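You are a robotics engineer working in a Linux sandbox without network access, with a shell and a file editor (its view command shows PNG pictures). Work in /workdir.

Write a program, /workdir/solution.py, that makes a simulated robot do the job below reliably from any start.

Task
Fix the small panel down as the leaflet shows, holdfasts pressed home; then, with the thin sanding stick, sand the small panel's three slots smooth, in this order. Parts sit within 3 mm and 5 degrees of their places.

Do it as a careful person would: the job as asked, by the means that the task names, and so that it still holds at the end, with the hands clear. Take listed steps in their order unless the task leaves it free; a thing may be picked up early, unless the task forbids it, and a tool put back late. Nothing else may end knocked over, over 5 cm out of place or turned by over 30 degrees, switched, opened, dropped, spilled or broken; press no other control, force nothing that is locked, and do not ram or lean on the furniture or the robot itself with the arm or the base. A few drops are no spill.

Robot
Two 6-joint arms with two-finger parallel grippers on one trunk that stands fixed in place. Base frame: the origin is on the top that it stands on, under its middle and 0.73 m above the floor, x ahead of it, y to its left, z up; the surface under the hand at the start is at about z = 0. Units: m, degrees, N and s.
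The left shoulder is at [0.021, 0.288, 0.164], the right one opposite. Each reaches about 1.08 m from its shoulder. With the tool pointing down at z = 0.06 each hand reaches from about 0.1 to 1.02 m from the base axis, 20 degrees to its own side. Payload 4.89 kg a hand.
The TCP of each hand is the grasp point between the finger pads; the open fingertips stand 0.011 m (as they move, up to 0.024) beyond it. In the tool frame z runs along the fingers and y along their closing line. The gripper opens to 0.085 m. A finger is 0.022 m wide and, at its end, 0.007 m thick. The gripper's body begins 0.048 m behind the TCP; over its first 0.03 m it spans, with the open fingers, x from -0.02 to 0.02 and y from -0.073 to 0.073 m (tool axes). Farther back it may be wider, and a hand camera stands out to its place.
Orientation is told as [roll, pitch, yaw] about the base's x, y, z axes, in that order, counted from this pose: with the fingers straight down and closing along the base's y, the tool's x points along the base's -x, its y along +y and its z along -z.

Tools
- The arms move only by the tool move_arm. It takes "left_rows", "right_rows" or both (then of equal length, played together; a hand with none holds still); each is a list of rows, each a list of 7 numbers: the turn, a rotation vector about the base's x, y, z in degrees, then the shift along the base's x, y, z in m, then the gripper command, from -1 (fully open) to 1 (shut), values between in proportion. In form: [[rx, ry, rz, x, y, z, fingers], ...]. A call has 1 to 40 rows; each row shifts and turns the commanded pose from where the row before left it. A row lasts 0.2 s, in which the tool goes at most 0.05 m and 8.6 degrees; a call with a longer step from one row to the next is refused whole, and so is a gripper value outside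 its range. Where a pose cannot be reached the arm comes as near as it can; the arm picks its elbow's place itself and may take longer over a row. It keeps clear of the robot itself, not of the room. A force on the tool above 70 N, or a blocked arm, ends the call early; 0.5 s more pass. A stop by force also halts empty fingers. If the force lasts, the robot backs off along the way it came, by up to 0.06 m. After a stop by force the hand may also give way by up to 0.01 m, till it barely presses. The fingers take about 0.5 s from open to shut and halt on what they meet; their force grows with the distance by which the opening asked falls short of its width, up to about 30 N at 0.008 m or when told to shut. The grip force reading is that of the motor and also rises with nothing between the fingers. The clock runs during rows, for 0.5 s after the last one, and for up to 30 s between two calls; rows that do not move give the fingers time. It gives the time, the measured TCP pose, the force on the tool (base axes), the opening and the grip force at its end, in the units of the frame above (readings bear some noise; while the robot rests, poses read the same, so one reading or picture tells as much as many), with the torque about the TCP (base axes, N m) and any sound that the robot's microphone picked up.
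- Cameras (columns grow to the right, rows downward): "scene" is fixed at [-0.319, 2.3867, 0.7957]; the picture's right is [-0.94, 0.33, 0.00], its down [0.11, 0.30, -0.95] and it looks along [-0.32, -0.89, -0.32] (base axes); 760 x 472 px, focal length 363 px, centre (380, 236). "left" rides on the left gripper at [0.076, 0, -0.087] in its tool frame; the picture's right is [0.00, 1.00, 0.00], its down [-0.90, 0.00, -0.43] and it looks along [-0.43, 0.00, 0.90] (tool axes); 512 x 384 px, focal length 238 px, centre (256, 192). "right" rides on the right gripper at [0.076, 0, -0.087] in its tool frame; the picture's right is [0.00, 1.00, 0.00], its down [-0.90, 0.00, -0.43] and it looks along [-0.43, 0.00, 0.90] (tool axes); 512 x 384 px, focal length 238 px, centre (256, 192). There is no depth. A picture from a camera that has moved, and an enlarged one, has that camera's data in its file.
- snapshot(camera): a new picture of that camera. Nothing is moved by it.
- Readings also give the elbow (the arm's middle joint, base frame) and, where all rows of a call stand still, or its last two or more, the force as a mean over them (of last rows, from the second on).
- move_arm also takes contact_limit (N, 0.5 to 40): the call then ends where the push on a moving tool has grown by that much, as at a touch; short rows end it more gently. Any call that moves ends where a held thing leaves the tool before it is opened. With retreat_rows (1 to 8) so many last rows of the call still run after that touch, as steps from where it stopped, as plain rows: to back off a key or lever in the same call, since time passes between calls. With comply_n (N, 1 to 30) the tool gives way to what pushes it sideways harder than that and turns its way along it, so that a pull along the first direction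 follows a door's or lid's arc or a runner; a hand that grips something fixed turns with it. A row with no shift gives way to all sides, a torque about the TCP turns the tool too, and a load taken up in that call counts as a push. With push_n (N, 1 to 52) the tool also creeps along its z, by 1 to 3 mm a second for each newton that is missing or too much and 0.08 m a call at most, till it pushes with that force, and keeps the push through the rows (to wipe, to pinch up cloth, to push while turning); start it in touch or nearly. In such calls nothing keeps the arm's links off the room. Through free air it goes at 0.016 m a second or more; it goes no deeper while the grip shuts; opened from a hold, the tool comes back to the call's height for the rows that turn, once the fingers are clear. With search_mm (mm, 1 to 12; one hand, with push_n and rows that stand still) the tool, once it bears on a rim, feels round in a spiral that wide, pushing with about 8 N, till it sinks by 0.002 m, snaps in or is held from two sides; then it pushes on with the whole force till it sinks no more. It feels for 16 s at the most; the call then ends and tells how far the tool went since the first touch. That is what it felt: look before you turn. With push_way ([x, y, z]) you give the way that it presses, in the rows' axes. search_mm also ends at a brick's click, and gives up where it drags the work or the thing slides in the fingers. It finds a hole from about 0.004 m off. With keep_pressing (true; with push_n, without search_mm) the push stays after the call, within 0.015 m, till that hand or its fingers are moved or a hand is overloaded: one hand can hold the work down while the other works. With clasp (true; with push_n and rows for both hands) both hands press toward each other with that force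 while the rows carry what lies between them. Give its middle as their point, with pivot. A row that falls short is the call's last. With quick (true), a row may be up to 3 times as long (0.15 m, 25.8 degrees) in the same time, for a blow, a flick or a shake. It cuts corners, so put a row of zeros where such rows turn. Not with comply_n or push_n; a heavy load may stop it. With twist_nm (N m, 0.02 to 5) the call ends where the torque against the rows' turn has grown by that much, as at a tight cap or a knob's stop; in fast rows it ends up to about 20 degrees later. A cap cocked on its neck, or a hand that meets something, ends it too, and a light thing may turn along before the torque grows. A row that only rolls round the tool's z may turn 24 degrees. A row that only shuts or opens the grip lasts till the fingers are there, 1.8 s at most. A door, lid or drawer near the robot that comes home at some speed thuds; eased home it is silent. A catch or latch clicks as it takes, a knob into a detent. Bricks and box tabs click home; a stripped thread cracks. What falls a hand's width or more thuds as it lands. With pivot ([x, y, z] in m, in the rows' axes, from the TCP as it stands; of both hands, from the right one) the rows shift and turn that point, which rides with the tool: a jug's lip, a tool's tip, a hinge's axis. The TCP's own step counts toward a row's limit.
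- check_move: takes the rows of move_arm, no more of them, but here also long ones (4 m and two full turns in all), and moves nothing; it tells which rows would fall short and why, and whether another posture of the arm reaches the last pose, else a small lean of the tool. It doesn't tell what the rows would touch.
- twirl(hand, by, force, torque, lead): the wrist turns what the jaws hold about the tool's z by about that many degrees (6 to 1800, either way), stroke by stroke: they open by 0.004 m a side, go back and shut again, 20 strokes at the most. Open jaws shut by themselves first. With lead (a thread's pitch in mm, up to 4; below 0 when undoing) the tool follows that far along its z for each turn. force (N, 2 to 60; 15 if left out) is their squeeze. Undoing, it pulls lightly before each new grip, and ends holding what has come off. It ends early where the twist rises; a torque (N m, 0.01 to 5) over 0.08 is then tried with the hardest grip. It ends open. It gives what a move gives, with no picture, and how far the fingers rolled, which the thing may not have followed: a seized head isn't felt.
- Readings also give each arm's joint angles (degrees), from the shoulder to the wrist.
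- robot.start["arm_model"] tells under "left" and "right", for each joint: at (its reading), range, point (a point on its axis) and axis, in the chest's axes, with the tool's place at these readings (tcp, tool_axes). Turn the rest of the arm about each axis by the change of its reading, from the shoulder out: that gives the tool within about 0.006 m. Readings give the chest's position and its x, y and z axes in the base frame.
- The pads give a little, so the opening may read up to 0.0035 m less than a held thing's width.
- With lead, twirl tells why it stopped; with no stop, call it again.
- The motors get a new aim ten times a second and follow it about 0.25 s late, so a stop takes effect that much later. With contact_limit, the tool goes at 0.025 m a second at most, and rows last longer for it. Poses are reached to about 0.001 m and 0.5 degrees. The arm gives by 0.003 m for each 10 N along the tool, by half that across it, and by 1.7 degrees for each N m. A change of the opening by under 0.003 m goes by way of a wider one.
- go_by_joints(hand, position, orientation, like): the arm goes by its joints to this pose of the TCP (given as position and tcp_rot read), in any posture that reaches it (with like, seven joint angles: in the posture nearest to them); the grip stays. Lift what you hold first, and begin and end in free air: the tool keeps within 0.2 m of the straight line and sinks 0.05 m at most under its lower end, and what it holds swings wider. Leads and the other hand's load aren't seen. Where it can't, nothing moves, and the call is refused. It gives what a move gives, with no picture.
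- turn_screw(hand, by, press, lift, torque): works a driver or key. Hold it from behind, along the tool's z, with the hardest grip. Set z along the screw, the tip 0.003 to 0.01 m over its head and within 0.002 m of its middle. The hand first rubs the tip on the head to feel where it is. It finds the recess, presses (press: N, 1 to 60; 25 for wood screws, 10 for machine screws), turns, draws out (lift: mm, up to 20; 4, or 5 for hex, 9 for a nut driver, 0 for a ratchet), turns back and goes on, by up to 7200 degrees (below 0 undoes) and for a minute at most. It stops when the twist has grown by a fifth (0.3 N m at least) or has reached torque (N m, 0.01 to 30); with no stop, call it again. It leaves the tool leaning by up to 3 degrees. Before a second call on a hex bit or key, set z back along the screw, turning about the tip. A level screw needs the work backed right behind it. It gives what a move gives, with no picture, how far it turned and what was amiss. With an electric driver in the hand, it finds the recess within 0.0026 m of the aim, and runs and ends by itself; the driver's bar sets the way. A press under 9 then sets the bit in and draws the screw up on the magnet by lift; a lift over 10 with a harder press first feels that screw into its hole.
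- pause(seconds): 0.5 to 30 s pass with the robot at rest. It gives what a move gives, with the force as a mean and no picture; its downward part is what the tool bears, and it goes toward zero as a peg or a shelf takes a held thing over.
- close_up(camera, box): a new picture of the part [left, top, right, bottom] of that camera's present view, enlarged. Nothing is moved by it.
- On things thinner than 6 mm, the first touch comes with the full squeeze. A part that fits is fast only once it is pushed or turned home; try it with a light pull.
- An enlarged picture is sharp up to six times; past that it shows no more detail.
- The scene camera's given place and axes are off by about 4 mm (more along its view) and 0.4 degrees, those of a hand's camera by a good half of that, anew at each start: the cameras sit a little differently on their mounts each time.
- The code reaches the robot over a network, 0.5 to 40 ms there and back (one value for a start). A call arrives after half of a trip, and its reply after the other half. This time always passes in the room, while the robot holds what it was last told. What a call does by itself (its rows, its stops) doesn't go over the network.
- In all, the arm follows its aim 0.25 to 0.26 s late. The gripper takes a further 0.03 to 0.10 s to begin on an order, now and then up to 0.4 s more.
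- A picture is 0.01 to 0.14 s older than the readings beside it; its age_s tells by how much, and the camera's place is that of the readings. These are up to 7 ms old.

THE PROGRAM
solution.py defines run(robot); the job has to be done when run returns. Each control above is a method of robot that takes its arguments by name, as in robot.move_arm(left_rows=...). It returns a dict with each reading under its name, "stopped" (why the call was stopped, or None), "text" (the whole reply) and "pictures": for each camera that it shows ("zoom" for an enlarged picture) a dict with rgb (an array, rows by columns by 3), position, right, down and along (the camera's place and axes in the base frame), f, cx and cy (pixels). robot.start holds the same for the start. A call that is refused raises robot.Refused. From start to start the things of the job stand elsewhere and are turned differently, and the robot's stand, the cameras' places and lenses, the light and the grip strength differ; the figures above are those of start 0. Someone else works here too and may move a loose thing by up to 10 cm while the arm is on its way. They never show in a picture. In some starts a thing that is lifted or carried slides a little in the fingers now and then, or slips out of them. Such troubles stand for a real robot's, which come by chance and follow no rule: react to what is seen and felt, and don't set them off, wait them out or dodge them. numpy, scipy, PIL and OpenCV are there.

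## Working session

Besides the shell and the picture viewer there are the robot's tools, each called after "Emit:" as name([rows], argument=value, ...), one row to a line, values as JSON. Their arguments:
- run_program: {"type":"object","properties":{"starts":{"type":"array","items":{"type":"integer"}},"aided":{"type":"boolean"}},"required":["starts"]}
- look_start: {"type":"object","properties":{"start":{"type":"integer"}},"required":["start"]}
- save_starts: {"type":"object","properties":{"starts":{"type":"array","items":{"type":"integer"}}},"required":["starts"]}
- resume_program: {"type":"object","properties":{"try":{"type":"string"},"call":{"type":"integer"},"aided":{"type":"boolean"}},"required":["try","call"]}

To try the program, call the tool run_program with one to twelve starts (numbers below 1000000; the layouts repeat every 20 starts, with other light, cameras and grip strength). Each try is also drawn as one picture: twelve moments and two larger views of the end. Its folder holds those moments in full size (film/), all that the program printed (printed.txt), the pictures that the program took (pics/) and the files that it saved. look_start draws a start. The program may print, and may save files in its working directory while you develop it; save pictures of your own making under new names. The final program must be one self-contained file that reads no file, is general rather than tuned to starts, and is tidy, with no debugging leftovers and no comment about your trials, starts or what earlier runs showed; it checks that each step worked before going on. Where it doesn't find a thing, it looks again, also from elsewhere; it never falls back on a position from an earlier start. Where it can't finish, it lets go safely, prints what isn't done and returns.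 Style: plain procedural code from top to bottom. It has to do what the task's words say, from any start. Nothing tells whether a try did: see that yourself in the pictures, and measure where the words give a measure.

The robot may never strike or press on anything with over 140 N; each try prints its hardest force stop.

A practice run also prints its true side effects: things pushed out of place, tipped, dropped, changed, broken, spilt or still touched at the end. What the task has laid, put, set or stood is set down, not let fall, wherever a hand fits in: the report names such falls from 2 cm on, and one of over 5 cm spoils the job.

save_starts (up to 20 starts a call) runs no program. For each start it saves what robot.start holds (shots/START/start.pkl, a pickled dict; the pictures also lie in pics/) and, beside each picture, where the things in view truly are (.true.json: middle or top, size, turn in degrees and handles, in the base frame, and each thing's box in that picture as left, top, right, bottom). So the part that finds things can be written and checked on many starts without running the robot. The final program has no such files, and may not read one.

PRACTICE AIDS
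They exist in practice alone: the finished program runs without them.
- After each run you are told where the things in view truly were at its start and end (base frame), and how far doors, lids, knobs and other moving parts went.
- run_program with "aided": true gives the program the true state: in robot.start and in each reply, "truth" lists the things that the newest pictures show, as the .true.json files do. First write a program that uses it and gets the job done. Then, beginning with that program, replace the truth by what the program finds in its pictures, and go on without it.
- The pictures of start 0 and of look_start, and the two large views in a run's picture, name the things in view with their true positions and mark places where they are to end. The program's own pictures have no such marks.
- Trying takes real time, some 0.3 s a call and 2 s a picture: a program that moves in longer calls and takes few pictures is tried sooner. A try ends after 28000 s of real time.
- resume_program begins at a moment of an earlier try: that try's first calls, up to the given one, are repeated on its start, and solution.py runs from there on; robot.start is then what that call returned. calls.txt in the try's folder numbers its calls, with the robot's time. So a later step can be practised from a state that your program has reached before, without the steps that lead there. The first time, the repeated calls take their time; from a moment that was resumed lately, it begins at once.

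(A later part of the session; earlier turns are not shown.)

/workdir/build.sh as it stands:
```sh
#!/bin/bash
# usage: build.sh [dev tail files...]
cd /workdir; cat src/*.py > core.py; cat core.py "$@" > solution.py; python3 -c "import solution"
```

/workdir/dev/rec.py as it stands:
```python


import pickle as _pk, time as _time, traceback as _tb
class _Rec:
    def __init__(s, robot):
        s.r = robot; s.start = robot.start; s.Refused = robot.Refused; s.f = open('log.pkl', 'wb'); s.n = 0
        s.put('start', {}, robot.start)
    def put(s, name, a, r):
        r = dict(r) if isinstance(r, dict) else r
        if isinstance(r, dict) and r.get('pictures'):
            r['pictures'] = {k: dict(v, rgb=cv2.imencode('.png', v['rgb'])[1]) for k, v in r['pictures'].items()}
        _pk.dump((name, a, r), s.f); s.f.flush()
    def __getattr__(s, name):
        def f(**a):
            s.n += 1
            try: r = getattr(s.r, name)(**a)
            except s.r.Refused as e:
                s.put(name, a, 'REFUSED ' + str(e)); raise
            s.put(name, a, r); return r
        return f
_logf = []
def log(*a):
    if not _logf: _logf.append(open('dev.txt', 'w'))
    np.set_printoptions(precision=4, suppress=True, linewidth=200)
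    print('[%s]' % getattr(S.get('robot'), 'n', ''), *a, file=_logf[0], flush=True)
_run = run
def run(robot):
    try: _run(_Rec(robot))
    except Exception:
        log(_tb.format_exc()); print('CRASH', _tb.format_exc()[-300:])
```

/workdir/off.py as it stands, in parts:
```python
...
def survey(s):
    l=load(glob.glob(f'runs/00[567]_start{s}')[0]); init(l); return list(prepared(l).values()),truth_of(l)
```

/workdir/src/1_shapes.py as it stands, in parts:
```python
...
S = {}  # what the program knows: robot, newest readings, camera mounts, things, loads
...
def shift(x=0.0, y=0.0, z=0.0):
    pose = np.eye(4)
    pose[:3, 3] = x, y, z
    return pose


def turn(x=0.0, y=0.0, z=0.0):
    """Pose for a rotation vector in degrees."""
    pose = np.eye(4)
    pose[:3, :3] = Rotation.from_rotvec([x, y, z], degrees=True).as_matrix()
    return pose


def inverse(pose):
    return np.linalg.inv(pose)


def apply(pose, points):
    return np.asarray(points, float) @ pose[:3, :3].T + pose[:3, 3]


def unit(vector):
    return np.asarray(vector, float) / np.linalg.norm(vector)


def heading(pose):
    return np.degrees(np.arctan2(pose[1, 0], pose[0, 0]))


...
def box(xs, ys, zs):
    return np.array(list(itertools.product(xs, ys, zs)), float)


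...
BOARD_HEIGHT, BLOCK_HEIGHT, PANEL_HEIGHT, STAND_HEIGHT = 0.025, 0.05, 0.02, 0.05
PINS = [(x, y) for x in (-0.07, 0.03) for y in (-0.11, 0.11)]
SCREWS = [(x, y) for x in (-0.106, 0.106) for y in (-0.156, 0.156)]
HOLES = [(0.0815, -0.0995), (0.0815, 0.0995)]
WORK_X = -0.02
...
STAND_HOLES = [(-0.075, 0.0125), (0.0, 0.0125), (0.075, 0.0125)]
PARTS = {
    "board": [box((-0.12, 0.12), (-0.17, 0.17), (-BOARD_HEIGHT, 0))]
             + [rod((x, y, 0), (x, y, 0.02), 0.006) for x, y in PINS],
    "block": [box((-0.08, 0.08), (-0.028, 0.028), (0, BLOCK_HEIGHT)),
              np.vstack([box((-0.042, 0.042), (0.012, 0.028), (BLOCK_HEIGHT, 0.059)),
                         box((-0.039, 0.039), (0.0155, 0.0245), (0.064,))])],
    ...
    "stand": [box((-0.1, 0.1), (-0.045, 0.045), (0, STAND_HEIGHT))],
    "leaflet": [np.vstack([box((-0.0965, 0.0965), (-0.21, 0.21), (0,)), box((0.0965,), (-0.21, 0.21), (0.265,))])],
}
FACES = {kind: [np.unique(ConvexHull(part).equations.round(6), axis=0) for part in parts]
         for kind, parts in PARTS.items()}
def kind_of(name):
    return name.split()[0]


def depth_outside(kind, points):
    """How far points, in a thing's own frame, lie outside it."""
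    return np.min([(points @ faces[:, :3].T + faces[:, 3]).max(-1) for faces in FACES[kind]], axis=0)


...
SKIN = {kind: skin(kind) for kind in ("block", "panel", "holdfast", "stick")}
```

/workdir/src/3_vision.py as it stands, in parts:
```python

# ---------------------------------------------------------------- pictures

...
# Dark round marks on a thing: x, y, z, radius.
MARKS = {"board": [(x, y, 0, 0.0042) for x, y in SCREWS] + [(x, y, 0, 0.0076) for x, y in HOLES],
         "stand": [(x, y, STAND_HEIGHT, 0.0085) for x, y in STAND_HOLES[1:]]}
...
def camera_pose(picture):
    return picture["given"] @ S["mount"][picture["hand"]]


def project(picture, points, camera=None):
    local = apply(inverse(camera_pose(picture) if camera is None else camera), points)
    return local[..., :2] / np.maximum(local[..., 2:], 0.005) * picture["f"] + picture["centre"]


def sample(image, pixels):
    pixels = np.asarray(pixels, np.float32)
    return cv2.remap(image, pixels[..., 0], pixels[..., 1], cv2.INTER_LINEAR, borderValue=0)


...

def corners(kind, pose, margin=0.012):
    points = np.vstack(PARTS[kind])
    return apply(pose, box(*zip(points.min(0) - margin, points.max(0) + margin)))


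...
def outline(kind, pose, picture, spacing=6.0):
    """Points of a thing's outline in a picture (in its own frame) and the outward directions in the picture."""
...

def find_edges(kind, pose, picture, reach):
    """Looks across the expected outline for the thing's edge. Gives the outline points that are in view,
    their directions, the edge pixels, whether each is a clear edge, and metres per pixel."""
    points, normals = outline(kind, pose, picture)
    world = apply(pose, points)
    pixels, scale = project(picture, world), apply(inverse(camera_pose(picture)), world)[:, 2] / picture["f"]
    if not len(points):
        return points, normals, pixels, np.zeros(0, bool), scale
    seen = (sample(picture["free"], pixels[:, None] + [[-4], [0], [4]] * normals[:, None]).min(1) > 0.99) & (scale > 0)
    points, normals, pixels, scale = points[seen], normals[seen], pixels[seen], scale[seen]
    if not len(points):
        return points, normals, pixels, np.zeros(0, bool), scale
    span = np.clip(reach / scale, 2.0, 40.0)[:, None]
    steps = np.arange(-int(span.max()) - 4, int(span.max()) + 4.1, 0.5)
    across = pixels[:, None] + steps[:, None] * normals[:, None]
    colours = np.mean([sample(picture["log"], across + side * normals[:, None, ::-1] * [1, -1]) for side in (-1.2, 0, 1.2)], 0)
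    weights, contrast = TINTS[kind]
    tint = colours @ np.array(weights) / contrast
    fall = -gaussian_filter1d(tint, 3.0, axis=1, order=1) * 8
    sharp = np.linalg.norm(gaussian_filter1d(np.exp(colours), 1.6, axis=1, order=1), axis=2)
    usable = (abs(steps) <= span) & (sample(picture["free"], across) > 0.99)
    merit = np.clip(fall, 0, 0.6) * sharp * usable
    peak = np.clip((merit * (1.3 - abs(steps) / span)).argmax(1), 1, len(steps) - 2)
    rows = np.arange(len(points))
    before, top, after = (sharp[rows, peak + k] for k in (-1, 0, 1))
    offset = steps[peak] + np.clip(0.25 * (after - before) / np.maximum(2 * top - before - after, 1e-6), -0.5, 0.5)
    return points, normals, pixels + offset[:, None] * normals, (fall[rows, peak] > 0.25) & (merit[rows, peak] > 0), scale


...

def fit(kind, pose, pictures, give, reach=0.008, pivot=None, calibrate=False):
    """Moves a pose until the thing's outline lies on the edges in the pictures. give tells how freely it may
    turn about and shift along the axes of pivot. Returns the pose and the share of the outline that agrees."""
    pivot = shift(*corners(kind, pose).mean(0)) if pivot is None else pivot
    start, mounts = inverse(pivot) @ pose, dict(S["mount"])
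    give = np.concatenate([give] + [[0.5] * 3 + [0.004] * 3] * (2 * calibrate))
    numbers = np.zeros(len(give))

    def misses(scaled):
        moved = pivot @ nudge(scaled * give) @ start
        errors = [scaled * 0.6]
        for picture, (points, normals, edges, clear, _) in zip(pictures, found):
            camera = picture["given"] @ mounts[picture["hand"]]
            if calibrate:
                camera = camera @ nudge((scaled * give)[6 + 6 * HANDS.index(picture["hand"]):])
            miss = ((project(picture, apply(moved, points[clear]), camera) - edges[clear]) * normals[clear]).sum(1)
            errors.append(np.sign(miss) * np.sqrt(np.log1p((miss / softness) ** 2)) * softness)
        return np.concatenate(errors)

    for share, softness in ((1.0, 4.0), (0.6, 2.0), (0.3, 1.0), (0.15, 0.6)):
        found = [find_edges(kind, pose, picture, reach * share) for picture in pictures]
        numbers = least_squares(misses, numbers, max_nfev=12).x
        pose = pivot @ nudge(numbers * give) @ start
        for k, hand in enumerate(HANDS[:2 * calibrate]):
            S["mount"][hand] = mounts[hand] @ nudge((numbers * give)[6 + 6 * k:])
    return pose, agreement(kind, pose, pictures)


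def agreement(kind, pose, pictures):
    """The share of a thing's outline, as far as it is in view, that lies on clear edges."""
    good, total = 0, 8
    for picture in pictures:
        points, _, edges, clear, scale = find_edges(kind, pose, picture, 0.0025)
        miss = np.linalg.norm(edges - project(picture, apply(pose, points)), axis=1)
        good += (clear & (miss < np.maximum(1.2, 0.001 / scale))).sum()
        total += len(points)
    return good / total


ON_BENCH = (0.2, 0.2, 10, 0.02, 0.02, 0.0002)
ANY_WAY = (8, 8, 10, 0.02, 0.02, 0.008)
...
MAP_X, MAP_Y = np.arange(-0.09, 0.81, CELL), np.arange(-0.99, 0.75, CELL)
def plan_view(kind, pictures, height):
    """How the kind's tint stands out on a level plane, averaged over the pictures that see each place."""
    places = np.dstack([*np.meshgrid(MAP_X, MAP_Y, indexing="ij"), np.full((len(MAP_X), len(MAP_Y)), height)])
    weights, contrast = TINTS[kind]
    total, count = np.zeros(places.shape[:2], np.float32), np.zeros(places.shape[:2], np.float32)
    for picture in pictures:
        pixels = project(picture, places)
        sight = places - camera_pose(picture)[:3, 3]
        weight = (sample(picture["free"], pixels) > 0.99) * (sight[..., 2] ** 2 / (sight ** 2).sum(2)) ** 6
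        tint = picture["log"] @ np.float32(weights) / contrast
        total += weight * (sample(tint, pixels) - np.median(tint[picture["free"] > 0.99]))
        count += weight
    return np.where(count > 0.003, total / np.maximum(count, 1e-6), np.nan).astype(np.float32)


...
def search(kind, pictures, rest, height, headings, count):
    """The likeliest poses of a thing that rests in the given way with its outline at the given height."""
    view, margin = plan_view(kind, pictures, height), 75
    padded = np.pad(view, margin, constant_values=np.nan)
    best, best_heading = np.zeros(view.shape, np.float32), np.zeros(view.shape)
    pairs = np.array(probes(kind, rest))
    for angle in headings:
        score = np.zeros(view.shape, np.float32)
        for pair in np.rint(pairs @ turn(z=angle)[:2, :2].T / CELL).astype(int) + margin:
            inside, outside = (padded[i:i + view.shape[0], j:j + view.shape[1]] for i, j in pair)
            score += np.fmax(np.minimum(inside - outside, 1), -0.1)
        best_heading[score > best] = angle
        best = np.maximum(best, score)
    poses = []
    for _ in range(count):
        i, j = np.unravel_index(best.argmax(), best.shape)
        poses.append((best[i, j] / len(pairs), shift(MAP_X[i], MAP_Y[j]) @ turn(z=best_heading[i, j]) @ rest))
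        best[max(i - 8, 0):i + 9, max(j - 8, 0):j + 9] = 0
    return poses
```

```bash
cd /workdir; python3 - <<'E'
import re
def sub(f,a,b,n=1):
    s=open(f).read(); assert a in s,(f,a); open(f,'w').write(s.replace(a,b) if n==0 else s.replace(a,b,n))
f='src/1_shapes.py'
sub(f,'(-0.106, 0.106) for y in (-0.156, 0.156)','(-0.105, 0.105) for y in (-0.155, 0.155)')
sub(f,'[(0.0815, -0.0995), (0.0815, 0.0995)]','[(0.0818, -0.099), (0.0818, 0.099)]')
sub(f,'''[np.vstack([box((-0.0965, 0.0965), (-0.21, 0.21), (0,)), box((0.0965,), (-0.21, 0.21), (0.265,))])]''',
'''[np.vstack([box((-0.0965, 0.0965), (-0.21, 0.21), (0,)), box((0.057,), (-0.21, 0.21), (0.265,))])]''')
f='src/3_vision.py'
sub(f,'[(x, y, 0, 0.0042) for x, y in SCREWS] + [(x, y, 0, 0.0076)','[(x, y, 0.0005, 0.0041) for x, y in SCREWS] + [(x, y, 0, 0.0077)')
sub(f,'''def find_edges(kind, pose, picture, reach):''','''def hidden(name, points, eye):
    """Which points another thing hides from the eye."""
    behind = np.zeros(len(points), bool)
    for other, pose in S["things"].items():
        if other != name and kind_of(other) != "holdfast":
            for faces in FACES[kind_of(other)]:
                near, far = (apply(inverse(pose), p) @ faces[:, :3].T + faces[:, 3] + 0.002 for p in (points, eye))
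                cut = near / (near - far + 1e-12)
                behind |= np.where(far < near, cut, 0).max(1).clip(0.01) < np.where(far > near, cut, 1).min(1).clip(max=1)
    return behind


def find_edges(name, pose, picture, reach):''')
sub(f,'''    points, normals = outline(kind, pose, picture)
    world = apply''','''    kind = kind_of(name)
    points, normals = outline(kind, pose, picture)
    world = apply''')
sub(f,'''& (scale > 0)
''','''& (scale > 0)
    seen &= ~hidden(name, world, camera_pose(picture)[:3, 3])
''')
sub(f,'def fit(kind, pose','def fit(name, pose')
sub(f,'shift(*corners(kind, pose).mean(0))','shift(*corners(name, pose).mean(0))')
sub(f,'def corners(kind, pose, margin=0.012):\n    points = np.vstack(PARTS[kind])','def corners(name, pose, margin=0.012):\n    points = np.vstack(PARTS[kind_of(name)])')
sub(f,'[0.004] * 3] * (2 * calibrate))','[0.004] * 3] * (2 * calibrate) + [[0.3]])  # last: blur, in pixels')
sub(f,'* normals[clear]).sum(1)\n','* normals[clear]).sum(1)\n            miss += scaled[-1] * give[-1]\n')
sub(f,'found = [find_edges(kind,','found = [find_edges(name,')
sub(f,'agreement(kind, pose, pictures)\n','agreement(name, pose, pictures)\n')
s=open(f).read()
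a=s.index('def agreement'); b=s.index('ON_BENCH =')
s=s[:a]+'''def agreement(name, pose, pictures):
    """The share of a thing's outline, as far as it is in view, that lies on clear edges."""
    good, places = [], []
    for picture in pictures:
        points, _, edges, clear, scale = find_edges(name, pose, picture, 0.0025)
        miss = np.linalg.norm(edges - project(picture, apply(pose, points)), axis=1)
        good.append(clear & (miss < np.maximum(1.2, 0.001 / scale)))
        places.append(points)
    good, hook = np.concatenate(good), np.vstack(places)[:, 0] < -0.01
    if kind_of(name) == "holdfast" and hook.sum() > 8:
        return np.sqrt(good[hook].mean() * good[~hook].sum() / ((~hook).sum() + 4))
    return good.sum() / (len(good) + 8)


def lip_outward(pose, pictures):
    """Of a block's two possible poses, the one whose lip lies on the sharper edges."""
    rim = np.vstack([np.linspace((-0.036, 0.012, 0.05), (0.036, 0.012, 0.05), 12),
                     np.linspace((-0.036, 0.0155, 0.064), (0.036, 0.0155, 0.064), 12)]
                    + [np.linspace((x, 0.014, 0.056), (x, 0.021, 0.056), 6) for x in (-0.042, 0.042)])
    choices, scores = (pose, pose @ turn(z=180)), np.zeros(2)
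    for picture in pictures:
        sight = unit(camera_pose(picture)[:3, 3] - pose[:3, 3])
        pixels = np.array([project(picture, apply(choice, rim)) for choice in choices])
        slopes = cv2.dilate(np.linalg.norm(np.gradient(picture["log"][..., 0]), axis=0), np.ones((3, 3)))
        seen = sample(picture["free"], pixels).min(0) > 0.99
        scores += (np.minimum(sample(slopes, pixels), 0.15) * seen).sum(1) * (1 - (sight @ pose[:3, 1]) ** 2) ** 12
    return choices[scores.argmax()]


'''+s[b:]
s=s.replace("ON_BENCH = (0.2, 0.2, 10, 0.02, 0.02, 0.0002)","ON_BENCH = (0.01, 0.01, 10, 0.02, 0.02, 0.00001)")
s=s.replace('''        total += weight * (sample(tint, pixels) - np.median(tint[picture["free"] > 0.99]))
''','''        tint -= np.median(tint[picture["free"] > 0.99])
        total += weight * sample(tint if kind == "stand" else np.maximum(tint, 0), pixels)
''')
s=s.replace('''    poses = []
    for _ in range(count):''','''    if kind not in ("board", "leaflet"):
        best[:, abs(MAP_Y - S["things"]["board"][1, 3]) > 0.68] = 0
    poses = []
    for _ in range(count):''')
s+='''

def lying(height):
    """The two ways in which a holdfast lies on a level top."""
    return [(shift(z=height + 0.008) @ turn(x=side) @ shift(0.02, 0, -0.06), height + 0.008, range(0, 360, 5)) for side in (90, -90)]


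# For each kind: how many there may be, the least agreement, and its ways to rest with outline height and headings.
SOUGHT = {"board": (1, 0.5, [(shift(z=BOARD_HEIGHT), BOARD_HEIGHT, range(-30, 31, 3))]),
          "leaflet": (2, 0.35, [(np.eye(4), 0.0, range(-30, 31, 3))]),
          "stand": (1, 0.5, [(np.eye(4), STAND_HEIGHT, range(0, 360, 4))]),
          "panel": (1, 0.55, [(np.eye(4), PANEL_HEIGHT, range(0, 180, 3))]),
          "block": (2, 0.5, [(np.eye(4), BLOCK_HEIGHT, range(0, 180, 5))]),
          "holdfast": (2, 0.5, lying(0) + lying(BOARD_HEIGHT))}


def fit_stick(stand, pictures):
    foot = stand @ shift(*STAND_HOLES[0], 0.008)
    return max((fit("stick", foot @ turn(z=angle), pictures, (1, 1, 15, 0.002, 0.002, 0.0005), pivot=foot)
                for angle in (0, 45, 90, 135)), key=lambda result: result[1])


def overlap(kind, pose, other_kind, other_pose):
    """How deep a thing would stand inside another."""
    points = SKIN[kind] if kind in SKIN else np.vstack([PARTS[kind][0], PARTS[kind][0].mean(0)])
    return -depth_outside(other_kind, apply(inverse(other_pose) @ pose, points)).min()


def find(kind, pictures):
    """Seeks the things of a kind that aren't known yet. Tells whether all are known then."""
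    wanted, least, rests = SOUGHT[kind]
    missing = [name for name in [kind, kind + " 2"][:wanted] if name not in S["things"]]
    if not missing:
        return True
    guesses = sorted((guess for rest in rests for guess in search(kind, pictures, *rest, 8)), key=lambda guess: -guess[0])
    results = []
    for score, pose in guesses[:8 if kind in ("holdfast", "leaflet") else 4]:
        pose, share = fit(missing[0], pose, pictures, ANY_WAY if kind == "holdfast" else ON_BENCH)
        if kind == "stand":
            share = np.sqrt(share * fit_stick(pose, pictures)[1])
        results.append((share, pose))
    for share, pose in sorted(results, key=lambda result: -result[0]):
        taken = any(overlap(kind, pose, kind_of(name), there) > 0.004 for name, there in S["things"].items())
        DEBUG(kind, round(share, 2), taken, corners(kind, pose).mean(0))
        if missing and share > least and not taken:
            S["things"][missing.pop(0)] = lip_outward(pose, pictures) if kind == "block" else pose
            if kind == "stand":
                S["things"]["stick"] = fit_stick(pose, pictures)[0]
    return not missing
'''
s=s.replace("# ---------------------------------------------------------------- pictures","DEBUG = lambda *a: None\n# ---------------------------------------------------------------- pictures")
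open(f,'w').write(s)
E
cat > sub.py <<'E'
def sub(f,a,b,n=1):
    f='/workdir/'+f; s=open(f).read(); assert a in s,(f,a); open(f,'w').write(s.replace(a,b) if n==0 else s.replace(a,b,n))
def between(f,a,b,new):
    f='/workdir/'+f; s=open(f).read(); i=s.index(a); j=s.index(b,i+1) if b else len(s); open(f,'w').write(s[:i]+new+s[j:])
E
./build.sh dev/t1.py dev/rec.py; cat > t2.py <<'E'
from off import *
import sys
for s in map(int,sys.argv[1:]):
    P,T=survey(s); sv=P[:7]; t=time.time(); D=[]
    C.DEBUG=lambda *a: D.append(a)
    C.find('board',sv)
    S['things']['board'],q=C.fit('board',S['things']['board'],P,C.ON_BENCH,calibrate=True)
    for k in list(C.SOUGHT)[1:]: C.find(k,sv)
    out=''
    for n,p in S['things'].items():
        k=C.kind_of(n); c=C.corners(n,p).mean(0)
        O=[o for o in T if k in o['name']]
        if k=='board': out+='board %.4f %.4f %.2f'%(p[0,3],p[1,3],C.heading(p)); continue
        if not O: continue
        o=min(O,key=lambda o:np.linalg.norm(c-o['centre'])); e=np.linalg.norm(c-o['centre'])*1000
        dy=(C.heading(p)-o['yaw']+180)%360-180
        out+=' |%s %.1f'%(k[:3],e)+(' y%.0f'%dy if k in('block','stick','stand') else '')
    sh=''
    for k in C.SOUGHT:
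        d=[a for a in D if a[0]==k and not a[2]]; n=C.SOUGHT[k][0]
        sh+=' %s:'%k[:3]+','.join('%d'%(a[1]*100) for a in d[:n+1])
    print(s,out,'\n     ',sh,'%.0fs'%(time.time()-t),flush=True)
    pickle.dump((S['things'],S['mount']),open(f'v/things{s}.pkl','wb'))
E
export OMP_NUM_THREADS=1 OPENBLAS_NUM_THREADS=1; python3 t2.py 0 1 2 3 4 5 6 7 8 9 > o1.txt & python3 t2.py 10 11 12 13 14 15 16 17 18 19 > o2.txt; wait; cat o1.txt o2.txt
```

```text
0 board 0.3362 0.0976 -0.04 |lea 1.2 |lea 3.1 |sta 1.4 y-0 |sti 2.2 y75 |pan 1.6 |blo 1.6 y-90 |blo 1.5 y-90 |hol 1.7 |hol 2.5 
       boa:91,17 lea:65,62 sta:76,7 pan:89 blo:91,86 hol:91,89 31s
1 board 0.3345 0.0977 -0.06 |lea 1.2 |sta 3.5 y-1 |sti 1.1 y-65 |pan 1.9 |blo 0.7 y-90 |blo 1.2 y-90 |hol 1.4 |hol 1.1 
       boa:74,20 lea:74,28 sta:77,23 pan:91 blo:86,83 hol:91,90,47 34s
2 board 0.3347 0.0975 -0.04 |lea 0.8 |lea 2.7 |sta 4.6 y-0 |sti 0.5 y150 |pan 0.8 |blo 1.0 y-89 |blo 1.3 y-90 |hol 1.6 |hol 1.3 
       boa:88,22 lea:62,59,23 sta:72,0 pan:90 blo:83,80 hol:95,90 33s
3 board 0.3352 0.0975 -0.06 |lea 2.1 |lea 2.6 |sta 3.9 y0 |sti 0.7 y-162 |pan 1.8 |blo 0.5 y-90 |blo 0.6 y-90 |hol 2.0 |hol 5.4 
       boa:62,25 lea:73,63,23 sta:76 pan:86 blo:85,77 hol:89,83 39s
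4 board 0.3360 -0.0033 0.02 |lea 1.9 |sta 2.0 y0 |sti 1.5 y-66 |pan 0.4 |blo 1.4 y-90 |blo 1.1 y-90 |hol 1.8 |hol 2.5 
       boa:72,21 lea:65,16 sta:71,25 pan:88 blo:91,83 hol:95,93 45s
5 board 0.3347 0.0969 -0.02 |lea 1.2 |sta 4.3 y0 |sti 1.3 y-64 |pan 1.0 |blo 1.2 y-90 |blo 0.7 y-90 |hol 2.0 |hol 4.3 
       boa:64,23 lea:69,30 sta:71 pan:92 blo:90,81 hol:96,77,42 39s
6 board 0.3352 -0.0017 -0.00 |lea 2.4 |sta 2.6 y0 |sti 1.6 y8 |pan 2.5 |blo 0.8 y-90 |blo 0.7 y-89 |hol 2.7 |hol 2.4 
       boa:84,17 lea:67,24,21 sta:71 pan:93 blo:93,93 hol:96,86 33s
7 board 0.3354 0.0971 -0.03 |lea 2.4 |lea 12.0 |sta 4.3 y-0 |sti 0.8 y-65 |pan 1.4 |blo 0.7 y-89 |blo 0.7 y-90 |hol 1.6 |hol 2.7 
       boa:62,22 lea:63,59 sta:69 pan:88 blo:88,80 hol:96,95 33s
8 board 0.3359 0.0982 -0.04 |lea 3.0 |lea 1.7 |sta 4.8 y0 |sti 1.8 y-12 |pan 1.8 |blo 1.0 y-90 |blo 1.3 y-90 |hol 3.5 |hol 2.7 
       boa:87,26 lea:64,63,36 sta:80,26 pan:87 blo:89,88 hol:85,83 32s
9 board 0.3347 -0.0028 -0.06 |lea 0.9 |sta 3.2 y-0 |sti 1.0 y-151 |pan 1.1 |blo 0.6 y-90 |blo 1.1 y-90 |hol 1.5 |hol 2.6 
       boa:76,34 lea:65 sta:69 pan:92 blo:88,84 hol:95,95 40s
10 board 0.3346 0.0979 -0.04 |lea 0.7 |lea 2.4 |sta 4.4 y0 |sti 0.7 y-162 |pan 1.9 |blo 1.5 y-90 |blo 0.5 y-90 |hol 2.4 |hol 3.0 
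       boa:64,24 lea:67,62,20 sta:74 pan:91 blo:96,78 hol:92,91 32s
11 board 0.3344 -0.1032 -0.03 |lea 1.7 |sta 2.8 y0 |sti 1.4 y-61 |pan 0.9 |blo 1.9 y-90 |blo 1.9 y-90 |hol 2.2 |hol 7.8 
       boa:83,24 lea:71,17 sta:74,9 pan:85 blo:93,89 hol:84,76,50 32s
12 board 0.3362 -0.0030 0.01 |lea 1.0 |sta 4.3 y0 |sti 1.7 y-64 |pan 1.1 |blo 1.4 y-90 |hol 2.0 |hol 1.5 
       boa:66,18 lea:62,30 sta:74 pan:91 blo:95 hol:95,94 30s
13 board 0.3358 -0.0538 0.02 |lea 0.9 |sta 3.7 y0 |sti 1.2 y-64 |pan 0.3 |blo 1.5 y-90 |blo 1.1 y-90 |hol 2.5 |hol 2.5 
       boa:85,27 lea:67,21,21 sta:72 pan:90 blo:85,78 hol:98,95,38 35s
14 board 0.3358 0.0971 -0.03 |lea 7.4 |lea 2.0 |sta 4.0 y-0 |sti 1.6 y-153 |pan 0.8 |blo 1.0 y-90 |blo 0.5 y-90 |hol 1.6 |hol 2.4 
       boa:70,17 lea:65,64,24 sta:65 pan:85 blo:87,84 hol:95,83 43s
15 board 0.3345 0.0975 -0.08 |lea 0.6 |lea 3.2 |sta 4.6 y-0 |sti 1.2 y-65 |pan 1.7 |blo 1.5 y-89 |blo 0.4 y-90 |hol 1.3 |hol 1.5 
       boa:54,23 lea:62,60 sta:74 pan:88 blo:87,84 hol:96,91,33 36s
16 board 0.2853 0.0471 0.04 |lea 0.6 |sta 1.1 y0 |sti 0.4 y-65 |pan 0.7 |blo 1.1 y-90 |blo 0.4 y-90 |hol 0.9 |hol 0.5 
       boa:70,27 lea:69,21,21 sta:72 pan:89 blo:88,87 hol:93,89 36s
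17 board 0.3346 0.0971 -0.06 |lea 1.8 |lea 2.8 |sta 4.3 y-0 |sti 0.4 y-64 |pan 0.6 |blo 0.4 y-90 |blo 0.9 y-90 |hol 1.3 |hol 1.9 
       boa:63,24 lea:62,60 sta:72 pan:85 blo:87,84 hol:98,96 33s
18 board 0.3348 0.0975 -0.05 |lea 1.4 |lea 77.6 |sta 1.9 y0 |sti 0.7 y51 |pan 1.7 |blo 1.0 y-90 |blo 0.3 y-90 |hol 1.4 |hol 2.9 
       boa:62,26 lea:74,35 sta:76 pan:88 blo:81,80 hol:96,88,41 32s
19 board 0.3343 -0.0036 -0.04 |lea 2.7 |lea 864.4 |sta 3.2 y1 |sti 1.2 y-40 |pan 1.2 |blo 1.6 y-90 |blo 1.2 y-90 |hol 2.4 |hol 2.8 
       boa:56,14 lea:64,64,33 sta:72 pan:89 blo:89,89 hol:96,94 37s
```

```bash
cd /workdir && ls -la . src dev runs | head -120 && cat build.sh
```

```text
.:
total 320
drwxr-xr-x  9 agent agent   4096 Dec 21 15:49 .
drwxr-xr-x 22 root  root    4096 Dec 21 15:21 ..
-rw-r--r--  1 agent agent   1738 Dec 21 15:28 base.py
-rwxr-xr-x  1 agent agent    148 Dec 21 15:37 build.sh
-rw-r--r--  1 agent agent  30828 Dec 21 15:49 core.py
drwxr-xr-x  2 agent agent   4096 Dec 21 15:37 dev
-rw-r--r--  1 agent agent    320 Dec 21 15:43 ds.py
-rw-r--r--  1 agent agent    566 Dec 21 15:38 lg.py
-rw-r--r--  1 agent agent    560 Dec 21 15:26 mont.py
-rw-r--r--  1 agent agent   1920 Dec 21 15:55 o1.txt
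-rw-r--r--  1 agent agent   1924 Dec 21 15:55 o2.txt
-rw-r--r--  1 agent agent 157456 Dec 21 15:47 obs.pkl
-rw-r--r--  1 agent agent   1550 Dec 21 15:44 off.py
drwxr-xr-x  2 agent agent   4096 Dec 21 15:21 pics
-rw-r--r--  1 agent agent    385 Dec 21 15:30 pm.py
-rw-r--r--  1 agent agent   1118 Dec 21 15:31 rect.py
drwxr-xr-x 25 agent agent   4096 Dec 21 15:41 runs
drwxr-xr-x 22 agent agent   4096 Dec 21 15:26 shots
-rw-r--r--  1 agent agent  33220 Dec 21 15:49 solution.py
drwxr-xr-x  2 agent agent   4096 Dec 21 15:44 src
drwxr-xr-x  3 agent agent   4096 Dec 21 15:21 start0
-rw-r--r--  1 agent agent    291 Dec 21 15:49 sub.py
-rw-r--r--  1 agent agent   1101 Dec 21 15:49 t2.py
-rw-r--r--  1 agent agent    935 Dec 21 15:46 t3.py
-rw-r--r--  1 agent agent    982 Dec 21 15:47 t4.py
drwxr-xr-x  2 agent agent   4096 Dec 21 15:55 v

dev:
total 16
drwxr-xr-x 2 agent agent 4096 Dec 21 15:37 .
drwxr-xr-x 9 agent agent 4096 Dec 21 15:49 ..
-rw-r--r-- 1 agent agent 1183 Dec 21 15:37 rec.py
-rw-r--r-- 1 agent agent 1209 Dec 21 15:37 t1.py

runs:
total 100
drwxr-xr-x 25 agent agent 4096 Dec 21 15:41 .
drwxr-xr-x  9 agent agent 4096 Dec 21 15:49 ..
drwxr-xr-x  4 agent agent 4096 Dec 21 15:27 002_start0
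drwxr-xr-x  4 agent agent 4096 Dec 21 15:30 003_start0
drwxr-xr-x  4 agent agent 4096 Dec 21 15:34 004_start0
drwxr-xr-x  4 agent agent 4096 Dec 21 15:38 005_start0
drwxr-xr-x  4 agent agent 4096 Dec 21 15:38 005_start1
drwxr-xr-x  4 agent agent 4096 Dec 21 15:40 006_start10
drwxr-xr-x  4 agent agent 4096 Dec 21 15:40 006_start11
drwxr-xr-x  4 agent agent 4096 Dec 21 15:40 006_start12
drwxr-xr-x  4 agent agent 4096 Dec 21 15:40 006_start13
drwxr-xr-x  4 agent agent 4096 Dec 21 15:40 006_start2
drwxr-xr-x  4 agent agent 4096 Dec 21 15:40 006_start3
drwxr-xr-x  4 agent agent 4096 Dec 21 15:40 006_start4
drwxr-xr-x  4 agent agent 4096 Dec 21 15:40 006_start5
drwxr-xr-x  4 agent agent 4096 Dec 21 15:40 006_start6
drwxr-xr-x  4 agent agent 4096 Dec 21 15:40 006_start7
drwxr-xr-x  4 agent agent 4096 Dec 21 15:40 006_start8
drwxr-xr-x  4 agent agent 4096 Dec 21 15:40 006_start9
drwxr-xr-x  4 agent agent 4096 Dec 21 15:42 007_start14
drwxr-xr-x  4 agent agent 4096 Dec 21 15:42 007_start15
drwxr-xr-x  4 agent agent 4096 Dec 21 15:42 007_start16
drwxr-xr-x  4 agent agent 4096 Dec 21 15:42 007_start17
drwxr-xr-x  4 agent agent 4096 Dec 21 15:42 007_start18
drwxr-xr-x  4 agent agent 4096 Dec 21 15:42 007_start19

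src:
total 44
drwxr-xr-x 2 agent agent  4096 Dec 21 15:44 .
drwxr-xr-x 9 agent agent  4096 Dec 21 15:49 ..
-rw-r--r-- 1 agent agent  5420 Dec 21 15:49 1_shapes.py
-rw-r--r-- 1 agent agent  8185 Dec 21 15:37 2_arm.py
-rw-r--r-- 1 agent agent 17223 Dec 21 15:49 3_vision.py
#!/bin/bash
# usage: build.sh [dev tail files...]
cd /workdir; cat src/*.py > core.py; cat core.py "$@" > solution.py; python3 -c "import solution"
```

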